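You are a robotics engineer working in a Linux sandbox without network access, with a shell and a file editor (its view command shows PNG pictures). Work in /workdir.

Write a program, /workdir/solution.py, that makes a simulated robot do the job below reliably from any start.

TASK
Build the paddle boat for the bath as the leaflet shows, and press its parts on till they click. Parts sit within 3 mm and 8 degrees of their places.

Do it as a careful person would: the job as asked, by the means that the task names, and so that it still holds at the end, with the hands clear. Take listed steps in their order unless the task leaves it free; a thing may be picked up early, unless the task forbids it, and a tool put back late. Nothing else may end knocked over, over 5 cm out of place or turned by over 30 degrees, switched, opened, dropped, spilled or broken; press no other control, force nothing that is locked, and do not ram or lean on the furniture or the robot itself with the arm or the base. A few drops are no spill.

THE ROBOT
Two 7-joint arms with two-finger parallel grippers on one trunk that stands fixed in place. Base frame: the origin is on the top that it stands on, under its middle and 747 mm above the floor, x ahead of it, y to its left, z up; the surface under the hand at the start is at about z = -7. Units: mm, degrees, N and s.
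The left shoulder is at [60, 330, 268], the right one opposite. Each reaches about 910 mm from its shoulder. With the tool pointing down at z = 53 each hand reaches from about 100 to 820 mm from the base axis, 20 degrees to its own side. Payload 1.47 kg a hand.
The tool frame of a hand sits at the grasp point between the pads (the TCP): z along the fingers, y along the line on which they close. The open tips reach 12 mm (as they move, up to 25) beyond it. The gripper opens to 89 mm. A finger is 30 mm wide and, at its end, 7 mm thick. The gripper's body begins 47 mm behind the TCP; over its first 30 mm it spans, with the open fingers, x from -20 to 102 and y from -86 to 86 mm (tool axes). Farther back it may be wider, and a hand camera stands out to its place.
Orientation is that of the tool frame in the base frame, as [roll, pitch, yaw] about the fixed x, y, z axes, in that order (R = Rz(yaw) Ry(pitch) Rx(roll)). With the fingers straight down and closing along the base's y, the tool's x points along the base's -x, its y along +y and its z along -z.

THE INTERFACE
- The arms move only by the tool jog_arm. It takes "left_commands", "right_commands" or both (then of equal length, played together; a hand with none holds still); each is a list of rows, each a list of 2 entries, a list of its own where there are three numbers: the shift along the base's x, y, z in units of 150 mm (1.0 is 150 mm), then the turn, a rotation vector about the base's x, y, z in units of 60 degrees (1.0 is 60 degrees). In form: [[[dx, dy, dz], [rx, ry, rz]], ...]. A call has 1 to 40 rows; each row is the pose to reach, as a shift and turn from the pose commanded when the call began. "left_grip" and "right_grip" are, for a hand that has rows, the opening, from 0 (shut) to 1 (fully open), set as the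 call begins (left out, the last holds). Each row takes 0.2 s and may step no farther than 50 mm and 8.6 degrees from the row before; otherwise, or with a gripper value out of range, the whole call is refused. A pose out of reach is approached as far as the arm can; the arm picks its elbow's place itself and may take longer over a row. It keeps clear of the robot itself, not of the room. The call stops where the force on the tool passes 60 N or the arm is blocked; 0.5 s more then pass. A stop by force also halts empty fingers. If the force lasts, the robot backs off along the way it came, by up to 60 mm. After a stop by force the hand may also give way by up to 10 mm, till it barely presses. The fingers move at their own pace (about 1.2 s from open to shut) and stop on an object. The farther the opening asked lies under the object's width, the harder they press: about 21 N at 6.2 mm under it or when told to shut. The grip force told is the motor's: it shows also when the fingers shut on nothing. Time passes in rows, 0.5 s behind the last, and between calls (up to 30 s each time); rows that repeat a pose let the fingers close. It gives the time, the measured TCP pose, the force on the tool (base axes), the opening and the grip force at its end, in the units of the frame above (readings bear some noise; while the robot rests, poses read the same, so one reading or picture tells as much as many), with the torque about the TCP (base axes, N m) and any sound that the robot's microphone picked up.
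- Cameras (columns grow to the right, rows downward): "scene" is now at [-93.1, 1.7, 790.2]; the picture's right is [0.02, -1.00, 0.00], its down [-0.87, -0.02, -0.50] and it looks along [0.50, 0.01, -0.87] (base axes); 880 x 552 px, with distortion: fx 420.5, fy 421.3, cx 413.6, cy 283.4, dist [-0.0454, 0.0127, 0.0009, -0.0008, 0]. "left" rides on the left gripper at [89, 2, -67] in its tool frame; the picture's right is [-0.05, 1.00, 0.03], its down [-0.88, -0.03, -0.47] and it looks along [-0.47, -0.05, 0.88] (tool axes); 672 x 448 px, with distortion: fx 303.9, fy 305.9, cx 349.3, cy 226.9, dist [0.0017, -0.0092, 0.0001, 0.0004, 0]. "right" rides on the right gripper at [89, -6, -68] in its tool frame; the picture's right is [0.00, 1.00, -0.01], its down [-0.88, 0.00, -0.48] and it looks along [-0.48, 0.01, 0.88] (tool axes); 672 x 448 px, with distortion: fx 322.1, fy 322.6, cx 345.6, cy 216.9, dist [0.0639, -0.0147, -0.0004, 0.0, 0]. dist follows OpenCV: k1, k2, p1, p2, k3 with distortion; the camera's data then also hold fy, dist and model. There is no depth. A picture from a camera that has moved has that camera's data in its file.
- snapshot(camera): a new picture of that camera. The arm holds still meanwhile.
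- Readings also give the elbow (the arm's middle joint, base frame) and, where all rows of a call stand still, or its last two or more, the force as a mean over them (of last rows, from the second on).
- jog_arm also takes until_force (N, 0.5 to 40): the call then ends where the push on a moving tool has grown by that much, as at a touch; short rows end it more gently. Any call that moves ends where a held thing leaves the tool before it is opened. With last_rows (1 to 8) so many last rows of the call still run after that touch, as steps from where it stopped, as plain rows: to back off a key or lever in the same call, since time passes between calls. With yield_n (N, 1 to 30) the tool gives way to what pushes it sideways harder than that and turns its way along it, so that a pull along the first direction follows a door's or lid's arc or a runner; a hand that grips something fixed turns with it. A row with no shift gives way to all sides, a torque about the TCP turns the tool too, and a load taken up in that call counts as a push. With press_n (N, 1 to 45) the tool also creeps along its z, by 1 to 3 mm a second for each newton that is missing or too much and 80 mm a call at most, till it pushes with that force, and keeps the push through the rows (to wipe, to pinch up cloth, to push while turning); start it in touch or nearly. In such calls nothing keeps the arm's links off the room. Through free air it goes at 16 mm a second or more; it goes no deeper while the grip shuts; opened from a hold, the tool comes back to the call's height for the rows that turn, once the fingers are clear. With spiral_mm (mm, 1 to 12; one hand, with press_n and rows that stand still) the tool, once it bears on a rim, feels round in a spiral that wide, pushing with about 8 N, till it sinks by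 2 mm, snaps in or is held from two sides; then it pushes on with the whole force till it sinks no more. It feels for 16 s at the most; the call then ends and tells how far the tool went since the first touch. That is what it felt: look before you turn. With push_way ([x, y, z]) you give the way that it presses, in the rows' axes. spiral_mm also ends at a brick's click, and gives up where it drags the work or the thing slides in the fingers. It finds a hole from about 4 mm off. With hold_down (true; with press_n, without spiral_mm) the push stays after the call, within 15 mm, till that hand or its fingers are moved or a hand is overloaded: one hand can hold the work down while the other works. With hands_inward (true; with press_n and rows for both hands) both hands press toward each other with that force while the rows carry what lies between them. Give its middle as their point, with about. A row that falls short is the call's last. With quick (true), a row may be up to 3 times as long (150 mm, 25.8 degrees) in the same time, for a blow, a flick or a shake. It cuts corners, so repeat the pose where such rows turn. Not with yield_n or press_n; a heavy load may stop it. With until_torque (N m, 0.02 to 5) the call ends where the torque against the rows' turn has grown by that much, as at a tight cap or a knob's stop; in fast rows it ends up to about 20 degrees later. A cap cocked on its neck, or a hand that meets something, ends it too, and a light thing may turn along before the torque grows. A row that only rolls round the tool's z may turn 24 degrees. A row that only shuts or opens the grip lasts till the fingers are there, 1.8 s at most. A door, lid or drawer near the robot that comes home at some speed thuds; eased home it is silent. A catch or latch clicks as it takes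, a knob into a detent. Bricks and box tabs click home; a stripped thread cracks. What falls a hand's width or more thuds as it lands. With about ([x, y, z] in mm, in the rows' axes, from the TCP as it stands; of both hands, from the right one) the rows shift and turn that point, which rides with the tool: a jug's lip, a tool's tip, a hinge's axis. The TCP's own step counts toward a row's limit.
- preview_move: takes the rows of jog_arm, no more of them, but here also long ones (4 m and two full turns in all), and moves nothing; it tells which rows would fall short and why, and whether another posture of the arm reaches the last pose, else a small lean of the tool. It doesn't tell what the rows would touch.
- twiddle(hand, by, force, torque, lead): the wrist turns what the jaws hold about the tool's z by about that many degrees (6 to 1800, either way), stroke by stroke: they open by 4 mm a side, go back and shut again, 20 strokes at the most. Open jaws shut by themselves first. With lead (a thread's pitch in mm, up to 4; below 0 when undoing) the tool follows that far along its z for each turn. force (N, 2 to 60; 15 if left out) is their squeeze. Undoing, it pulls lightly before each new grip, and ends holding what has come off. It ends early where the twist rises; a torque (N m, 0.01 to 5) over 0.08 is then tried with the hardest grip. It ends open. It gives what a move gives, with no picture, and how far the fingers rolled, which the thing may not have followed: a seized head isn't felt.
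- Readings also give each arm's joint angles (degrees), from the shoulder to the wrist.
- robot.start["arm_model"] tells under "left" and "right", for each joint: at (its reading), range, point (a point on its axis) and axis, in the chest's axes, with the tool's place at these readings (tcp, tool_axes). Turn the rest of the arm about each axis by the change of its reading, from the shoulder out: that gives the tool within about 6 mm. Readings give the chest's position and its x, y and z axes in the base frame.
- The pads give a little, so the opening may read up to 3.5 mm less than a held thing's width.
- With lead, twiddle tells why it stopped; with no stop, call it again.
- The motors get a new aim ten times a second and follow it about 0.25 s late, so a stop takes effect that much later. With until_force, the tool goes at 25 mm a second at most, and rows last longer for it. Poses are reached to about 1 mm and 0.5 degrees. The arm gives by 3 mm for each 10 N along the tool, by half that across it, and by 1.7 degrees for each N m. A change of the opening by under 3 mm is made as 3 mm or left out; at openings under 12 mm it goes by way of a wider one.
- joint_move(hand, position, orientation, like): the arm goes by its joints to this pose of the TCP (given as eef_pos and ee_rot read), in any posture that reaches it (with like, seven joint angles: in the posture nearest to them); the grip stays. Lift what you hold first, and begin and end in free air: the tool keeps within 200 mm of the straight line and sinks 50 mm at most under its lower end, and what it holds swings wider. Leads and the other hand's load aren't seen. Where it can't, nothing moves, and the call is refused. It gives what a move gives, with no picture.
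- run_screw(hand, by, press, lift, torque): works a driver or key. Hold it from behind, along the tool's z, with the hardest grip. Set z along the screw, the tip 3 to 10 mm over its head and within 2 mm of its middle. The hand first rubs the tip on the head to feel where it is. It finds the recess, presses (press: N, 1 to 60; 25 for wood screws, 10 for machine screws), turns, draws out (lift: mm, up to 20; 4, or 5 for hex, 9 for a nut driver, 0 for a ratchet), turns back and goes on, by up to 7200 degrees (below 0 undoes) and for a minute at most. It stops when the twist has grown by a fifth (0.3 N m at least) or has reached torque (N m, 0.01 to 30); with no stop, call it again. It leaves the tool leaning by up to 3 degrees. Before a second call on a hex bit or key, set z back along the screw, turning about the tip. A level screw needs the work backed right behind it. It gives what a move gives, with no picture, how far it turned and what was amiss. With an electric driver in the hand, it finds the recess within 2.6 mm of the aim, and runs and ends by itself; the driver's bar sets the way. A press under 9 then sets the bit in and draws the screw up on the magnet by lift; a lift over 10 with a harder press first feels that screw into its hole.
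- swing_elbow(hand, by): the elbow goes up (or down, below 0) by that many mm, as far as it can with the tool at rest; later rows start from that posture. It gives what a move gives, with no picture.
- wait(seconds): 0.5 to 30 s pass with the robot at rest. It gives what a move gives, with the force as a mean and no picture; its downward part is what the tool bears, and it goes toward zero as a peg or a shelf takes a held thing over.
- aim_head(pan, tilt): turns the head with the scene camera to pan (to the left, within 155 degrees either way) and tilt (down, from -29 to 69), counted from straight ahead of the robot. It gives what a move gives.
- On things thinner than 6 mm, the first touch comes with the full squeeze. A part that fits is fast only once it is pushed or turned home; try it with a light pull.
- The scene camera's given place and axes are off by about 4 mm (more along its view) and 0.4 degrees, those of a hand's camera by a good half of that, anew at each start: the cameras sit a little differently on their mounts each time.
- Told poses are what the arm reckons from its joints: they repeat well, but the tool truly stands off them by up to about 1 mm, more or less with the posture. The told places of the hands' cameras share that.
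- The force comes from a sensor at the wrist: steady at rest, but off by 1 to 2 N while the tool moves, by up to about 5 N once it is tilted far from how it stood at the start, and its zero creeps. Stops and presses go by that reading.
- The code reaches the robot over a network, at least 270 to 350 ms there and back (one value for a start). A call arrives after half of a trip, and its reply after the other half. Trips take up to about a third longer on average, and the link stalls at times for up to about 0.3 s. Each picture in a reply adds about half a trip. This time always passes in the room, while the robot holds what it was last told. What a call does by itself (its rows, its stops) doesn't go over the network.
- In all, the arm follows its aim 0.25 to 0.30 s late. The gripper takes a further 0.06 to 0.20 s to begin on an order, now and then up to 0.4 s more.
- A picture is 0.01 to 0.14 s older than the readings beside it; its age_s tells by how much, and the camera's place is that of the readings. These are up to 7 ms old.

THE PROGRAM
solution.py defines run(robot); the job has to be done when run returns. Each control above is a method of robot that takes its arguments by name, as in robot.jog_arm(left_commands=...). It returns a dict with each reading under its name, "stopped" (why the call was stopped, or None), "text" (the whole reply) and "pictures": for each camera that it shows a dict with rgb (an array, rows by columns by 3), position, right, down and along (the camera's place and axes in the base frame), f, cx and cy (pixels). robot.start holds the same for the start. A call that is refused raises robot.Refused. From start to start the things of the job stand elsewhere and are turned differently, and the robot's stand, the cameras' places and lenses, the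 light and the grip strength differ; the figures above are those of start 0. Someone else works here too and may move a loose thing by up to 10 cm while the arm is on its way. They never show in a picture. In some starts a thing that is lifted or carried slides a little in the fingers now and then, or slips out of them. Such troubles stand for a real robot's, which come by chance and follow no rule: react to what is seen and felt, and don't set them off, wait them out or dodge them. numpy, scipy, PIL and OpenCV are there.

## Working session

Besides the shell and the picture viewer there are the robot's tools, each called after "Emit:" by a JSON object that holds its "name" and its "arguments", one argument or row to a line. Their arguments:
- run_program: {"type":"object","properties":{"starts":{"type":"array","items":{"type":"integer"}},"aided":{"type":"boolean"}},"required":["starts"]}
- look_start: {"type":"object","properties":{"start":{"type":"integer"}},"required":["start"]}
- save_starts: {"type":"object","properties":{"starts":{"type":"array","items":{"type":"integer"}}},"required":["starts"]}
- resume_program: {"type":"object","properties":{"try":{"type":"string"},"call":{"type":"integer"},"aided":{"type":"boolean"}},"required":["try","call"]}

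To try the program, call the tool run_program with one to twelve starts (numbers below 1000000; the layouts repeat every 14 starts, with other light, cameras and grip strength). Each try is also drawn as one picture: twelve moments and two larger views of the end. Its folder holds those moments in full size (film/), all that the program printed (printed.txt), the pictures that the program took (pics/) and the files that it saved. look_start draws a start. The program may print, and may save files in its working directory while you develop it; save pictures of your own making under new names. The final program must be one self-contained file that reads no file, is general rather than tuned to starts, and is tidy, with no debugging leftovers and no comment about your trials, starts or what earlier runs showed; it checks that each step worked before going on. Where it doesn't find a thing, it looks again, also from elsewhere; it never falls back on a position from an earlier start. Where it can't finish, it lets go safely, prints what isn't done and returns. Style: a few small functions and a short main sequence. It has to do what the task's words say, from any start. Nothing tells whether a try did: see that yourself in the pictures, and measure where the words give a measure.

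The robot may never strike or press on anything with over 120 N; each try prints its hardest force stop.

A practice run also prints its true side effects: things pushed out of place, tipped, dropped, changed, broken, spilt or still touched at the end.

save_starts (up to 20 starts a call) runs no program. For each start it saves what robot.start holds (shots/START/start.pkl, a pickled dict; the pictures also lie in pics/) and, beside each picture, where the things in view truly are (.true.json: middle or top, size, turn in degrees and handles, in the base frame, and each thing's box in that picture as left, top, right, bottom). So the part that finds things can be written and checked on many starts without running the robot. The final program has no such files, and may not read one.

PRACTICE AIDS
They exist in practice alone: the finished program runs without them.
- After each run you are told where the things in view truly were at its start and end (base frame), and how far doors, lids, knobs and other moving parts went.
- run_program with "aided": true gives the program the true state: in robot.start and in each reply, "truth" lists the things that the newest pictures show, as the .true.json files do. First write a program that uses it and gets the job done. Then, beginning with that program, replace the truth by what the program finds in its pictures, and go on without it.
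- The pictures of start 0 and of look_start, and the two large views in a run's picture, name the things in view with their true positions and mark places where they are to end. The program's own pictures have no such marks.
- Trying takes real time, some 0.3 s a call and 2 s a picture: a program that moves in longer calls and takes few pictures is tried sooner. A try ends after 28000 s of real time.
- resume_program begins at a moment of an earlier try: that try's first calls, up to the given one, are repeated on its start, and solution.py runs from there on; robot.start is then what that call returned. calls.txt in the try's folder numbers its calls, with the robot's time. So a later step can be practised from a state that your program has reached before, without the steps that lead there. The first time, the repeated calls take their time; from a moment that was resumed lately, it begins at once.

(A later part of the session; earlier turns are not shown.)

```bash
cd /workdir && wc -l src/*.py && cat src/a_*.py src/b_*.py src/c_*.py
```

```text
   74 src/a_geometry.py
  100 src/b_shapes.py
  118 src/c_parts.py
  142 src/d_views.py
  138 src/e_finding.py
  127 src/f_arm.py
   92 src/g_hand.py
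  151 src/h_bench.py
  105 src/i_moving.py
  173 src/j_survey.py
  187 src/k_grasps.py
  276 src/l_skills.py
 1683 total
"""Builds the paddle boat: finds each part by its shape, stands it up if need be, and presses it on.

Lengths are in mm. A pose is a 4x4 matrix. A part's origin is under its middle, with z up as it is
fitted and x toward the bow.
"""
import copy
import functools
import itertools
from collections import namedtuple
from contextlib import contextmanager, nullcontext, suppress

import cv2
import numpy as np
from scipy import ndimage
from scipy.optimize import least_squares
from scipy.sparse.csgraph import dijkstra
from scipy.spatial import ConvexHull, cKDTree
from scipy.spatial.distance import cdist
from scipy.spatial.transform import Rotation

HANDS = ("left", "right")
UP = np.array([0.0, 0.0, 1.0])
inverse, norm = np.linalg.inv, np.linalg.norm


class Failed(Exception):
    """A step did not work."""


# ---------------------------------------------------------------- poses

def unit(v):
    v = np.asarray(v, float)
    return v / np.maximum(norm(v, axis=-1, keepdims=True), 1e-9)


def pose(place=(0, 0, 0), turn=(0, 0, 0)):
    """The pose at a place, turned by a rotation vector in degrees."""
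    out = np.eye(4)
    out[:3, :3] = cv2.Rodrigues(np.radians(np.asarray(turn, float)))[0]
    out[:3, 3] = place
    return out


def yawed(angle):
    return pose(turn=(0, 0, angle))


def apply(at, points):
    return np.asarray(points, float) @ at[:3, :3].T + at[:3, 3]


def between(a, b):
    """The shift and the turn that lead from pose a to pose b."""
    turn = Rotation.from_matrix(b[:3, :3] @ a[:3, :3].T).as_rotvec(degrees=True)
    return b[:3, 3] - a[:3, 3], turn


def apart(a, b):
    return tuple(norm(v) for v in between(a, b))


def lean(at):
    """Degrees between a pose's z and the vertical."""
    return np.degrees(np.arccos(np.clip(at[..., 2, 2], -1, 1)))


def grid(*axes):
    return np.stack(np.meshgrid(*axes, indexing="ij"), -1).reshape(-1, len(axes)).astype(float)


def draw_by_weight(weights, count):
    """So many indices, spread evenly by weight."""
    return np.searchsorted(np.cumsum(weights), (np.arange(count) + 0.5) / count * np.sum(weights))


# ---------------------------------------------------------------- shapes

BLUE, RED, ORANGE, YELLOW, GREEN, WHITE, GREY, BLACK, BOARD, ANY = range(10)


def loft(core, out, profile, colour):
    """A solid as a stack of rings; each step of the profile is (offset, z) or (offset, z, colour).

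    A profile that ends where it began is a hoop; any other gets flat ends.
    """
    rings = [np.c_[core + out * step[0], np.full(len(out), step[1])] for step in profile]
    colours = [step[2] if len(step) > 2 else colour for step in profile]
    if profile[0] == profile[-1]:
        return np.array(rings), colours[1:]
    ends = [np.broadcast_to(ring.mean(0), ring.shape) for ring in (rings[0], rings[-1])]
    return np.array([ends[0], *rings, ends[1]]), colours + colours[-1:]


def circle(degrees):
    return np.c_[np.cos(np.radians(degrees)), np.sin(np.radians(degrees))]


def lathe(profile, colour, x=0, y=0):
    return loft(np.array([x, y]), circle(np.arange(0, 360, 12)), profile, colour)


def block(length, width, profile, colour, corner=1.0, x=0, y=0):
    signs = np.repeat([[1, 1], [-1, 1], [-1, -1], [1, -1]], 3, 0)
    out = circle(np.add.outer([0, 90, 180, 270], [0, 45, 90]).ravel())
    core = signs * [length / 2 - corner, width / 2 - corner] + out * corner + [x, y]
    return loft(core, signs, profile, colour)


def peg(size, low, high, chamfer=1.0):
    return [(size, low), (size, high - chamfer), (size - chamfer, high)]


def socket(size, depth):
    return [(size, depth, ANY), (size, 0, ANY)]


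def arc(radius, z, across, up, degrees):
    return [(round(radius + across * c, 3), round(z + up * s, 3)) for c, s in circle(degrees)]


def moved(solid, place=(0, 0, 0), turn=(0, 0, 0)):
    return apply(pose(place, turn), solid[0]), solid[1]


class Shape:
    """The faces of some solids, with points spread over their edges and their skin."""

    def __init__(self, solids, scale=1.0):
        faces, edges = zip(*(self.mesh(rings * scale, colours) for rings, colours in solids))
        self.faces, self.normals, colours = (np.concatenate(v) for v in zip(*faces))
        start, run, sides, marked = (np.concatenate(v) for v in zip(*edges))
        corners = self.faces.reshape(-1, 3)
        self.middle = (corners.min(0) + corners.max(0)) / 2
        self.radius = norm(corners - self.middle, axis=1).max()
        self.corners = np.unique(corners.round(2), axis=0)
        length = norm(run, axis=1)
        count = np.ceil(length / np.clip(self.radius / 20, 1, 2.5)).astype(int)
        i = np.repeat(np.arange(len(count)), count)
        share = (np.arange(len(i)) - (np.cumsum(count) - count)[i] + 0.5) / count[i]
        self.edge, self.edge_run = start[i] + run[i] * share[:, None], unit(run[i])
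        self.edge_sides, self.edge_marked, self.edge_length = sides[i], marked[i], length[i] / count[i]
        self.edge_sharp = (sides[i, 0] * sides[i, 1]).sum(1) < 0.75
        self.spread_skin(colours)
        self.planes = ConvexHull(self.corners).equations

    def holds(self, points, margin=0):
        """Which points lie within the shape's convex hull."""
        return (points @ self.planes[:, :3].T + self.planes[:, 3]).max(1) < margin

    @staticmethod
    def mesh(rings, colours):
        ahead = np.roll(rings, -1, 1)
        normals = unit(np.cross(ahead[1:] - rings[:-1], rings[1:] - ahead[:-1]))
        tint = np.repeat(np.array(colours)[:, None], rings.shape[1], 1)
        faces = np.concatenate([np.stack([rings[:-1], ahead[:-1], ahead[1:]], 2),
                                np.stack([rings[:-1], ahead[1:], rings[1:]], 2)]).reshape(-1, 3, 3)
        real = norm(np.cross(faces[:, 1] - faces[:, 0], faces[:, 2] - faces[:, 0]), axis=1) > 1e-3
        own = np.r_[normals, normals].reshape(-1, 3)
        neighbour = np.r_[np.roll(normals, 1, 0), np.roll(normals, 1, 1)].reshape(-1, 3)
        start = np.r_[rings[:-1], rings[:-1]].reshape(-1, 3)
        run = np.r_[ahead[:-1], rings[1:]].reshape(-1, 3) - start
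        marked = np.r_[tint != np.roll(tint, 1, 0), np.zeros(tint.shape, bool)].ravel()
        return ((faces[real], own[real], np.r_[tint, tint].ravel()[real]),
                (start, run, np.stack([own, neighbour], 1), marked))

    def spread_skin(self, colours):
        sides = self.faces[:, 1:] - self.faces[:, :1]
        area = np.cumsum(norm(np.cross(sides[:, 0], sides[:, 1]), axis=1) / 2)
        i = np.searchsorted(area, np.arange(0, area[-1], 0.5))
        mix = np.random.default_rng(0).dirichlet([1, 1, 1], len(i))
        self.dust = np.einsum("nk,nkj->nj", mix, self.faces[i])
        some = slice(None, None, min(len(i) // 300, 50))
        self.skin, self.skin_normals, self.skin_colours = self.dust[some], self.normals[i[some]], colours[i[some]]


# ---------------------------------------------------------------- the kit, at its nominal size

def hull_solids():
    half = [(-75.2, 40), (60, 40), (95, 30), (118, 14.2)]
    deck = np.array([(x, -y) for x, y in half] + [(126.2, 0)] + half[::-1])
    sides = [(-7.6, 0, RED), (0, 18, RED), (0, 35.2), (-0.5, 36)]
    hatch = [(0, z) for z in (36, 40.4, 41.2, 41.2, 39.7, 18)]
    rings, colours = loft(deck, (deck - [4, 0]) / [79, 40], sides + hatch, BLUE)
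    limits = np.array([(39, 22.7), (39, 22.7), (38.2, 21.9), (26.3, 14.3)] + [(24.8, 12.8)] * 3)[:, None]
    rings[5:, :, :2] = np.clip(rings[5:, :, :2], -limits, limits)
    studs = [lathe(peg(4.4, 36, 44), BLUE, x, y) for x, y in ((-61.4, 22.1), (-61.4, -22.1), (66.1, 0), (103.3, 0))]
    arms = [block(54.3, 10.7, peg(0, 18.8, 29.9, 0.6), BLUE, 0.7, -99.15, y) for y in (-33.6, 33.6)]
    prongs = [block(5.3, 9, peg(0, 29.9, 46), BLUE, 1, x, y) for x in (-119.9, -105.3) for y in (-33.6, 33.6)]
    return [(rings, colours), *studs, *arms, *prongs]


def wheel_solids():
    rims = [lathe([(22, a), (27.8, a), (27.8, a + 2.6), (22, a + 2.6), (22, a)], YELLOW) for a in (-22, 19.4)]
    paddles = [moved(block(53.2, 2.6, [(0, -20.4), (0, 20.4)], YELLOW, 0.2), turn=(0, 0, a)) for a in (0, 60, 120)]
    return [moved(s, (0, 0, 27.8), (90, 0, 0)) for s in (*rims, *paddles, lathe([(4.1, -39), (4.1, 39)], WHITE))]


def porthole(radius, x, z, width):
    return moved(lathe([(radius, -width / 2 - 0.1), (radius, width / 2 + 0.1)], ANY), (x, 0, z), (90, 0, 0))


def pennant():
    corners = np.array([(-6, 4.3), (-6, 22.6), (-30.5, 13.9)])
    return moved(loft(corners, 0 * corners, [(0, -0.4), (0, 0.4)], GREEN), turn=(90, 0, 0))


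SOLIDS = {
    "hull": hull_solids(),
    "cabin": [block(86, 53, socket(-3.5, 14) + peg(0, 0, 32), WHITE, 5), lathe(peg(6.9, 32, 40), WHITE, -21),
              block(26, 30, peg(0, 32, 39), WHITE, 2, 22), *(porthole(5, x, 18.6, 53) for x in (-27, -9, 9, 27))],
    "wheel": wheel_solids(),
    "wheelhouse": [block(34, 38, socket(-3.5, 7) + peg(0, 0, 26), GREEN, 3.6),
                   block(26, 30, peg(0, 26, 32), GREEN, 2), porthole(7.2, 0, 15.5, 38)],
    "roof": [block(40, 46, socket(-6.5, 7) + [(0, 0), (0, 12), (-2.5, 14)], RED, 3)],
    "ballast": [block(48.6, 24.7, [(-1, 0)] + peg(0, 1, 31), GREY, 1.8)],
    "ring": [lathe(arc(17.2, 5.9, 4.5, 5.9, np.arange(0, 361, 20)), ORANGE)],
    "duck": [lathe(socket(4.8, 9) + [(12.5, 0), (12.5, 19), (11, 22.4)], YELLOW),
             lathe(arc(0, 30.9, 10.6, 10.6, np.arange(-60, 61, 20)), YELLOW), lathe(peg(7.5, 38.4, 44), BLUE),
             lathe(arc(0, 28.9, 5.4, 2.2, np.arange(-75, 76, 30)), ORANGE, 9.7)],
    "stack": [lathe(socket(7.4, 8) + peg(12.1, 0, 40, 0.7) + peg(7.1, 40, 47), YELLOW)],
    "mast": [lathe(socket(5, 9) + peg(10.5, 0, 15.6) + [(6.1, 15.6), (6.1, 69.3)] + peg(4.1, 69.3, 80), WHITE)],
    "vent": [lathe(socket(5.5, 9) + [(8.6, 0), (8.6, 23.6)], WHITE),
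             lathe([(11.3, 23.6), (11.3, 28.2), (9.9, 31.2), (4.2, 34)], ORANGE)],
    "crown": [lathe(socket(7.5, 8) + [(14.4, 0), (14.4, 14.3), (10.1, 15), (1, 15, GREY)], BLACK)],
    "flag": [lathe(socket(4.8, 9) + peg(7.9, 0, 24, 0.7), GREEN), pennant()],
    "clip": [block(27, 16, socket(-3, 8) + peg(0, 0, 15, 0.7), RED, 1.5)],
}


def faces(way, width, half, low, high, aside=0):
    """A hold on two sides, with the jaws closing at some angle about z, or at any if that is None."""
    points = grid(np.linspace(-half, half, 9), np.linspace(low, high, 9))
    return Hold(way, pose((0, aside, 0)), width, points)


def ends(length, radius):
    """A hold on the top and the bottom."""
    return Hold(0, pose(UP * length / 2, (90, 0, 0)), length, radius * circle(np.arange(0, 360, 10)))


# A hold: its angle about z, a frame along whose y the jaws close, the width between them, and the points
# (x, z) that a pad can touch.
Hold = namedtuple("Hold", "way frame width points")
# A kind of part: the degrees about z after which it looks the same (0: round), each (tilt, roll) in
# which it usually rests, those that it takes only after a fall, and its holds.
Kind = namedtuple("Kind", "turn rests rare holds")
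UPRIGHT, TIPPED = [(0, 0)], [(180, 0), (90, 0), (90, 90)]
KINDS = {
    "hull": Kind(360, UPRIGHT, [], [faces(90, 27.2, 8, 22, 35, aside) for aside in (-26.4, 26.4)]),
    "cabin": Kind(360, UPRIGHT, TIPPED + [(90, 180), (90, 270)], [faces(90, 53, 14, 8, 31)]),
    "wheel": Kind(180, [(tilt, 0) for tilt in (-15, 0, 15, 30)], [(54, 90)],
                  [Hold(90, pose(), 44, 26.5 * circle(np.arange(0, 360, 10)) + [0, 27.8])]),
    "wheelhouse": Kind(180, UPRIGHT, TIPPED, [faces(0, 34, 14, 3, 25), faces(90, 38, 13, 3, 25)]),
    "roof": Kind(180, UPRIGHT, TIPPED, [faces(0, 40, 14, 1, 12), faces(90, 46, 14, 1, 12)]),
    "ballast": Kind(180, UPRIGHT, TIPPED[1:], [faces(90, 24.6, 14, 14, 30), faces(0, 48.7, 10, 14, 30)]),
    "ring": Kind(0, UPRIGHT, [], [faces(None, 42.5, 0, 4, 8)]),
    "duck": Kind(360, [(98, roll) for roll in range(0, 360, 45)] + UPRIGHT, [],
                 [faces(None, 24.8, 0, 1, 19), ends(44, 6)]),
    "stack": Kind(0, [(90, 0)] + UPRIGHT, [], [faces(None, 24, 0, 14, 39), ends(47, 6)]),
    "mast": Kind(0, [(94.7, 0)] + UPRIGHT, [],
                 [faces(None, 12.2, 0, 22, 42), faces(None, 12.2, 0, 42, 62), faces(None, 21, 0, 1, 14)]),
    "vent": Kind(0, [(83.5, 0)] + UPRIGHT, [], [faces(None, 22.8, 0, 23.6, 28.2), ends(34, 4)]),
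    "crown": Kind(0, UPRIGHT, TIPPED[:2], [faces(None, 28.8, 0, 1, 14)]),
    "flag": Kind(360, [(90, 90), (90, 270)] + UPRIGHT, TIPPED[:1],
                 [faces(90, 15.8, 0, 2, 23), faces(0, 38.2, 0, 13.9, 13.9, -11.3), ends(24, 7)]),
    "clip": Kind(180, UPRIGHT, TIPPED, [faces(0, 27, 6.5, 1, 14), faces(90, 16, 12, 1, 14)]),
}

# The leaflet's steps in their order: the part, what it goes on and where, over how many mm it slides
# on, and, if it has no catch to click, how high over its place it is let go.
Step = namedtuple("Step", "name parent place travel drop", defaults=[0])
STEPS = [
    Step("ballast", "hull", (0, 0, 18), 23, 4),
    Step("cabin", "hull", (0, 0, 36), 13),
    Step("wheel", "hull", (-112.6, 0, 6.2), 16, 1),
    Step("clip", "hull", (-112.6, 33.6, 40), 6),
    Step("clip", "hull", (-112.6, -33.6, 40), 6),
    Step("vent", "hull", (-61.4, 22.1, 36), 8),
    Step("vent", "hull", (-61.4, -22.1, 36), 8),
    Step("stack", "cabin", (-21, 0, 32), 8),
    Step("wheelhouse", "cabin", (22, 0, 32), 7),
    Step("ring", "stack", (0, 0, 0), 47, 3),
    Step("crown", "stack", (0, 0, 40), 7),
    Step("roof", "wheelhouse", (0, 0, 26), 6),
    Step("duck", "hull", (66.1, 0, 36), 8),
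    Step("mast", "hull", (103.3, 0, 36), 8),
    Step("flag", "mast", (0, 0, 69.3), 11),
]
FOREDECK = np.array([84.7, 0, 36])
BOARD_SIZE = np.array([670, 330, 7])
LEAFLET = Shape([moved(block(420, 297, [(0, -2), (0, 0)], ANY, y=148.5), turn=(60, 0, 0))])
```

```bash
cd /workdir && cat src/d_*.py src/e_*.py
```

```text
# ---------------------------------------------------------------- pictures and edge fitting

class View:
    """An undistorted picture with its camera's pose and the things that may hide others in it."""

    def __init__(self, picture):
        self.matrix = np.array([[picture["f"], 0, picture["cx"]],
                                [0, picture.get("fy", picture["f"]), picture["cy"]], [0, 0, 1.0]])
        self.size = np.array(picture["rgb"].shape[1::-1])
        maps = cv2.initUndistortRectifyMap(self.matrix, np.array(picture.get("dist", [0.0] * 5), float),
                                           None, self.matrix, tuple(self.size), cv2.CV_32F)
        self.rgb = cv2.remap(np.ascontiguousarray(picture["rgb"]), *maps, cv2.INTER_CUBIC,
                             borderMode=cv2.BORDER_REPLICATE)
        self.lab = cv2.GaussianBlur(cv2.cvtColor(np.float32(self.rgb) / 255, cv2.COLOR_RGB2Lab), (0, 0), 0.6)
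        self.camera = pose(picture["position"])
        axes = np.c_[picture["right"], picture["down"], picture["along"]]
        self.camera[:3, :3] = Rotation.from_matrix(axes).as_matrix()
        self.open, self.robot = np.ones(self.rgb.shape[:2], bool), []
        self.colours = self.odd = self.edges = self.hand = self.tool = None

    @property
    def eye(self):
        return self.camera[:3, 3]

    def project(self, points):
        """Pixels and depths."""
        local = (points - self.eye) @ self.camera[:3, :3] @ self.matrix.T
        depth = np.maximum(local[..., 2], 1.0)
        return local[..., :2] / depth[..., None], depth

    def read(self, image, pixels, *layer):
        at = np.clip(np.rint(pixels), 0, self.size - 1).astype(int)
        return image[(*layer, at[..., 1], at[..., 0])]

    def cover(self, bodies):
        """Leaves out the parts of the picture that some convex bodies hide."""
        self.open = np.ones(self.rgb.shape[:2], bool)
        for pixels, depth in map(self.project, bodies):
            if depth.min() > 10:
                cv2.fillConvexPoly(self.open.view(np.uint8), cv2.convexHull(np.int32(pixels)), 0)

    def shows(self, pixels):
        return ((pixels > 4) & (pixels < self.size - 5)).all(-1) & self.read(self.open, pixels)


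def hidden(eye, points, things):
    """Which points lie behind one of the (shape, pose) pairs."""
    out = np.zeros(len(points), bool)
    for shape, at in things:
        origin = apply(inverse(at), eye)
        rays = apply(inverse(at), points) - origin
        near = norm(np.cross(unit(rays), shape.middle - origin), axis=1) < shape.radius
        rays = np.float32(rays[near] - 1.5 * unit(rays[near]))
        faces = shape.faces - origin
        offset = (faces[:, 0] * shape.normals).sum(1)
        front = offset < -1e-6
        behind = rays @ np.float32(shape.normals[front] / offset[front, None]).T > 1
        for k in range(3):
            behind &= rays @ np.float32(unit(np.cross(faces[front, k], faces[front, k - 1]))).T > 0
        out[near] |= behind.any(1)
    return out


def outline(view, shape, at, others=(), most=1500, silhouette=False):
    """The edge points of a shape that show in a view, their normals in the picture, and their weights."""
    facing = np.einsum("nkj,nj->nk", shape.edge_sides, unit(apply(inverse(at), view.eye) - shape.edge))
    rim = facing[:, 0] * facing[:, 1] < 0
    i = np.flatnonzero(rim | ((facing.min(1) > 0.15) & (shape.edge_sharp | shape.edge_marked)))
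    stride = 1 + len(i) // most
    i = i[::stride]
    bulge = unit(shape.edge_sides[i].sum(1))
    seen = view.shows(view.project(apply(at, shape.edge[i]))[0])
    probes = apply(at, shape.edge[i] + 0.2 * bulge)[seen]
    seen[seen] = ~hidden(view.eye, probes + silhouette * (probes - view.eye), [(shape, at), *others])
    i, bulge = i[seen], bulge[seen]
    pixels = view.project(apply(at, shape.edge[i]))[0]
    run = view.project(apply(at, shape.edge[i] + shape.edge_run[i]))[0] - pixels
    outward = view.project(apply(at, shape.edge[i] + bulge))[0] - pixels
    across = run[:, ::-1] * [1, -1]
    normals = unit(np.where((rim & ~shape.edge_sharp)[i, None], outward, across))
    normals *= np.where((normals * outward).sum(1) < 0, -1, 1)[:, None]
    weights = stride * shape.edge_length[i] * np.abs((across * normals).sum(1))
    return shape.edge[i], normals, weights * np.where((rim | shape.edge_marked)[i], 1, 0.2)


def find_edges(view, pixels, normals, span):
    """For each pixel, how far along its normal the likeliest edge lies, and how clear it is (0 to 1)."""
    steps = np.arange(-span - 1, span + 1.01, 0.5)
    line = pixels[:, None] + steps[:, None] * normals[:, None]
    along = (normals[:, ::-1] * [1, -1])[:, None]
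    strips = [cv2.remap(view.lab, np.float32(line + k * along), None, cv2.INTER_CUBIC,
                        borderMode=cv2.BORDER_REPLICATE) for k in (-1, 0, 1)]
    mean = sum(strips) / 3
    slope = norm(mean[:, 2:] - mean[:, :-2], axis=2)
    sideways = norm(strips[2] - strips[0], axis=2)[:, 2:-2] / 2
    before, here, after = slope[:, :-2], slope[:, 1:-1], slope[:, 2:]
    clear = here ** 2 / (here ** 2 + 9) * ((here >= before) & (here > after) & (sideways < 0.6 * here))
    best = np.arange(len(line)), (clear * here ** 0.3 * np.exp(-(steps[2:-2] / span) ** 2)).argmax(1)
    bend = np.minimum(before[best] + after[best] - 2 * here[best], -1e-6)
    return steps[2:-2][best[1]] + np.clip((before[best] - after[best]) / bend / 4, -0.25, 0.25), clear[best]


def fit(views, shape, at, doubt, others=(), spans=(6, 4, 2.5, 2), frame=None, focus=None, silhouette=False):
    """Moves a shape till its edges lie on those of the views; gives its pose and the share that agree.

    doubt: how far it may be off, as shift (3), turn (3) and size (in percent) in the given frame.
    focus: a point of the shape around which the edges count most.
    """
    frame = pose(apply(at, shape.middle)) if frame is None else frame
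    local, free = inverse(frame) @ at, np.flatnonzero(doubt)
    basis = np.eye(7)[free] * np.array(doubt, float)[free, None]

    def placed(x):
        v = x @ basis
        return frame @ pose(v[:3], v[3:6]) @ np.diag([1 + v[6] / 100] * 3 + [1]) @ local

    def misses(x):
        now = placed(x)
        return np.concatenate([(v.project(apply(now, p))[0] * n).sum(1) - aim for v, p, n, aim in pairs])

    x = np.zeros(len(free))
    for span in spans:
        pairs, weights, clarity = [], [], []
        for view in views:
            points, normals, weight = outline(view, shape, placed(x), others, silhouette=silhouette)
            if len(points) > 8:
                pixels = view.project(apply(placed(x), points))[0]
                offset, clear = find_edges(view, pixels, normals, span)
                pairs.append((view, points, normals, (pixels * normals).sum(1) + offset))
                weights.append(weight if focus is None else weight / (1 + ((points - focus) ** 2).sum(1) / 900))
                clarity.append(clear)
        if not pairs:
            return at, 0.0
        weights, clarity = np.concatenate(weights), np.concatenate(clarity)
        for _ in range(4):
            miss = misses(x)
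            slopes = np.array([(misses(x + d) - miss) / 1e-3 for d in np.eye(len(x)) * 1e-3])
            trust = 0.3 * weights * clarity / (1 + (miss / (0.35 * span)) ** 2) ** 2
            x = x - np.linalg.solve((slopes * trust) @ slopes.T + np.eye(len(x)), (slopes * trust) @ miss + x)
    return placed(x), np.average(clarity * np.exp(-misses(x) ** 2 / 1.5), weights=weights + 1e-9)


# ---------------------------------------------------------------- finding things

BOARD_TINT = np.array([0.92, 1.0, 0.95])
MAP_X, MAP_Y = np.arange(-40, 1080, 4), np.arange(-900, 900, 4)


def within(value, low, high, soft):
    return np.clip(np.minimum(value - low, high - value) / soft + 0.5, 0, 1)


def board_tint(views, middle):
    """The board's colour in one camera: the least red of the dull colours round a point on it."""
    points = middle + grid(range(-200, 201, 8), range(-200, 201, 8), [0])
    seen = [(view, view.project(points)[0]) for view in views]
    rgb = np.concatenate([view.read(cv2.blur(view.rgb, (5, 5)), at[view.shows(at)]) for view, at in seen]) + 1.0
    rgb = rgb[(rgb.min(1) > 0.65 * rgb.max(1)) & (rgb.min(1) > 45) & (rgb.max(1) < 245)]
    if len(rgb) < 300:
        return BOARD_TINT
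    rgb = rgb[np.argsort(rgb[:, 0] / rgb[:, 1:].mean(1))[len(rgb) // 10:len(rgb) // 2]]
    return np.median(rgb / rgb[:, 1:2], axis=0)


def classify(view, tint):
    """Gives a view its maps of the kit's colours and of edges in eight directions."""
    rgb = np.float32((cv2.GaussianBlur(view.rgb, (0, 0), 0.8) + 1.0) / tint)
    hue, sat, value = cv2.split(cv2.cvtColor(rgb * np.float32(BOARD_TINT), cv2.COLOR_RGB2HSV))
    hue = (hue + 60) % 360 - 60
    board = within(np.ptp(np.log(cv2.blur(rgb, (5, 5))), axis=2), -1, 0.1, 0.04) * (value > 35) * view.open
    value /= np.median(value[board > 0.5]) if board.mean() > 0.05 else 0.7 * np.median(value)
    warm = (hue > 10) & (hue < 55) & (sat > 0.15)
    vivid = within(sat, 0.35, 2, 0.15)
    if warm.mean() > 0.08:
        vivid *= within(np.hypot((hue - np.median(hue[warm])) / 7, (sat - np.median(sat[warm])) / 0.13), 1, 99, 0.6)
    pale = within(sat, -1, 0.17, 0.08)
    view.colours = np.uint8(255 * np.array([
        within(hue, 197, 245, 10) * within(sat, 0.2, 2, 0.1), within(hue, -30, 19, 8) * within(sat, 0.3, 2, 0.15),
        within(hue, 11, 38, 6) * vivid, within(hue, 37, 68, 6) * vivid,
        within(hue, 80, 140, 10) * within(sat, 0.22, 2, 0.1), pale * within(value, 1.2, 9, 0.3),
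        pale * np.maximum(within(value, 1.12, 1.9, 0.2), 0.7 - 0.3 * board),
        within(value, -1, 0.55, 0.3) * within(sat * value, -1, 0.12, 0.08), board * within(value, 0.4, 1.5, 0.2)]))
    ground = cv2.resize(cv2.medianBlur(view.rgb[::4, ::4].copy(), 31), tuple(view.size))
    contrast = ((view.lab - cv2.cvtColor(np.float32(ground) / 255, cv2.COLOR_RGB2Lab)) ** 2) @ [1, 3, 3]
    view.odd = np.float16(contrast / (contrast + 400))
    across, down = (cv2.Sobel(view.lab, -1, *order, scale=1 / 8) for order in ((1, 0), (0, 1)))
    slopes = np.array([((np.float32(c) * across + np.float32(s) * down) ** 2).sum(2)
                       for c, s in circle(np.arange(8) * 22.5)])
    edges = np.uint8(255 * slopes / (slopes + 4 * np.roll(slopes, 4, 0) + 12))
    view.edges = np.array([cv2.dilate(layer, np.ones((3, 3))) for layer in edges])


def plan_view(views, images, z):
    """The mean of one image for each view, as seen from straight above the level z."""
    points, total, weight = grid(MAP_X, MAP_Y, [z]), 0, 1e-3
    for view, image in zip(views, images):
        pixels = view.project(points)[0]
        trust = view.shows(pixels) * (300 / norm(points - view.eye, axis=1)) ** 3
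        total, weight = total + trust * view.read(image, pixels) / 255, weight + trust
    return (total / weight).reshape(len(MAP_X), -1)


def blobs(views, shape, z):
    """Places where a patch of a shape's colours stands out, and how clearly."""
    colours = np.flatnonzero(np.bincount(shape.skin_colours)[:BOARD] > 0.08 * len(shape.skin))
    size = shape.radius / 4
    shown = plan_view(views, [view.colours[colours].max(0) * (view.odd if size < 20 else 1) for view in views], z)
    shown = ndimage.grey_closing(np.sqrt(shown), 6)
    peaks = ndimage.gaussian_filter(shown, size / 3) - ndimage.gaussian_filter(shown, size)
    i, j = np.nonzero((peaks == ndimage.maximum_filter(peaks, int(min(size, 7)) * 2 + 1)) & (peaks > 0.04))
    return np.c_[MAP_X[i], MAP_Y[j], np.full(len(i), z)], peaks[i, j]


def colour_share(view, shape, at, offsets, others=()):
    """For some offsets in the picture, how much of a shape's visible skin has its colour."""
    points = apply(at, shape.skin)
    facing = (shape.skin_normals @ at[:3, :3].T * unit(view.eye - points)).sum(1)
    rarity = np.bincount(shape.skin_colours)[shape.skin_colours] ** -0.5
    i = draw_by_weight(facing * (facing > 0.3) * (shape.skin_colours != ANY) * rarity, 48)
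    i = i[view.shows(view.project(points[i])[0]) & ~hidden(view.eye, points[i], [(shape, at), *others])]
    hits = view.read(view.colours, view.project(points[i])[0] + offsets[:, None], shape.skin_colours[i])
    return (hits.sum(1) / 255 + 0.5) / (len(i) + 1)


def edge_share(view, shape, at, offsets):
    """For some offsets in the picture, how much of a shape's outline lies near like edges."""
    points, normals, weights = outline(view, shape, at, most=90)
    way = np.rint(np.arctan2(normals[:, 1], normals[:, 0]) * 8 / np.pi).astype(int) % 8
    hits = view.read(view.edges, view.project(apply(at, points))[0] + offsets[:, None], way)
    return hits @ weights / (255 * weights.sum() + 1)


def resting(shape, turned, place):
    """The pose in which a shape, turned so, rests with its middle over a place."""
    corners, middle = apply(turned, shape.corners), apply(turned, shape.middle)
    return pose(place - np.array([*middle[:2], corners[:, 2].min()])) @ turned


def guesses(views, part, rests, place, levels):
    """The likeliest few poses of a part that rests near a place, on one of some levels."""
    shape, found = part.shape, []
    steps = np.linspace(-1, 1, 17) * (8 + 0.45 * shape.radius)
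    shifts = grid(steps, steps, np.subtract(levels, levels[0]))
    for tilt, roll in rests:
        turn = 360 if tilt % 180 and (roll or part.name != "wheel") else part.kind.turn
        for yaw in np.arange(0, turn or 1, np.clip(450 // shape.radius, 5, 15)):
            at = resting(shape, yawed(yaw) @ pose(turn=(0, tilt, 0)) @ yawed(roll), [*place[:2], levels[0]])
            middle, score = apply(at, shape.middle), 0
            for view in views:
                offsets = view.project(middle + shifts)[0] - view.project(middle)[0]
                score += edge_share(view, shape, at, offsets) * (0.3 + colour_share(view, shape, at, offsets))
            found.append((score.max(), pose(shifts[score.argmax()]) @ at))
    found.sort(key=lambda pair: -pair[0])
    distinct = []
    for score, at in found:
        if score > 0.8 * found[0][0] and len(distinct) < 4 and all(apart(at, other)[1] > 25 for other in distinct):
            distinct.append(at)
    return distinct


Match = namedtuple("Match", "share at")


def refine(views, shape, at, others, doubt=(4, 4, 2, 6, 6, 8, 0), **options):
    """Fits a shape and tells how well its edges and colours agree."""
    at, share = fit(views, shape, at, doubt, others, **options)
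    lengths = [outline(view, shape, at, others)[2].sum() + 1e-6 for view in views]
    colours = [colour_share(view, shape, at, np.zeros((1, 2)), others)[0] for view in views]
    share *= np.interp(np.average(colours, weights=lengths), [0.1, 0.5, 1], [0, 0.9, 1])
    return Match(share, at)


def best_views(views, point, radius, others, count=3):
    """The nearest views that show most of a disc round a point."""
    probes = point + 0.7 * radius * unit(grid([-1, 0, 1], [-1, 0, 1], [0]))
    shown = [np.mean(view.shows(view.project(probes)[0]) & ~hidden(view.eye, probes, others)) for view in views]
    worth = [share ** 2 / norm(view.eye - point) for view, share in zip(views, shown)]
    return [views[i] for i in np.argsort(worth)[::-1] if shown[i] > 0.4][:count]
```

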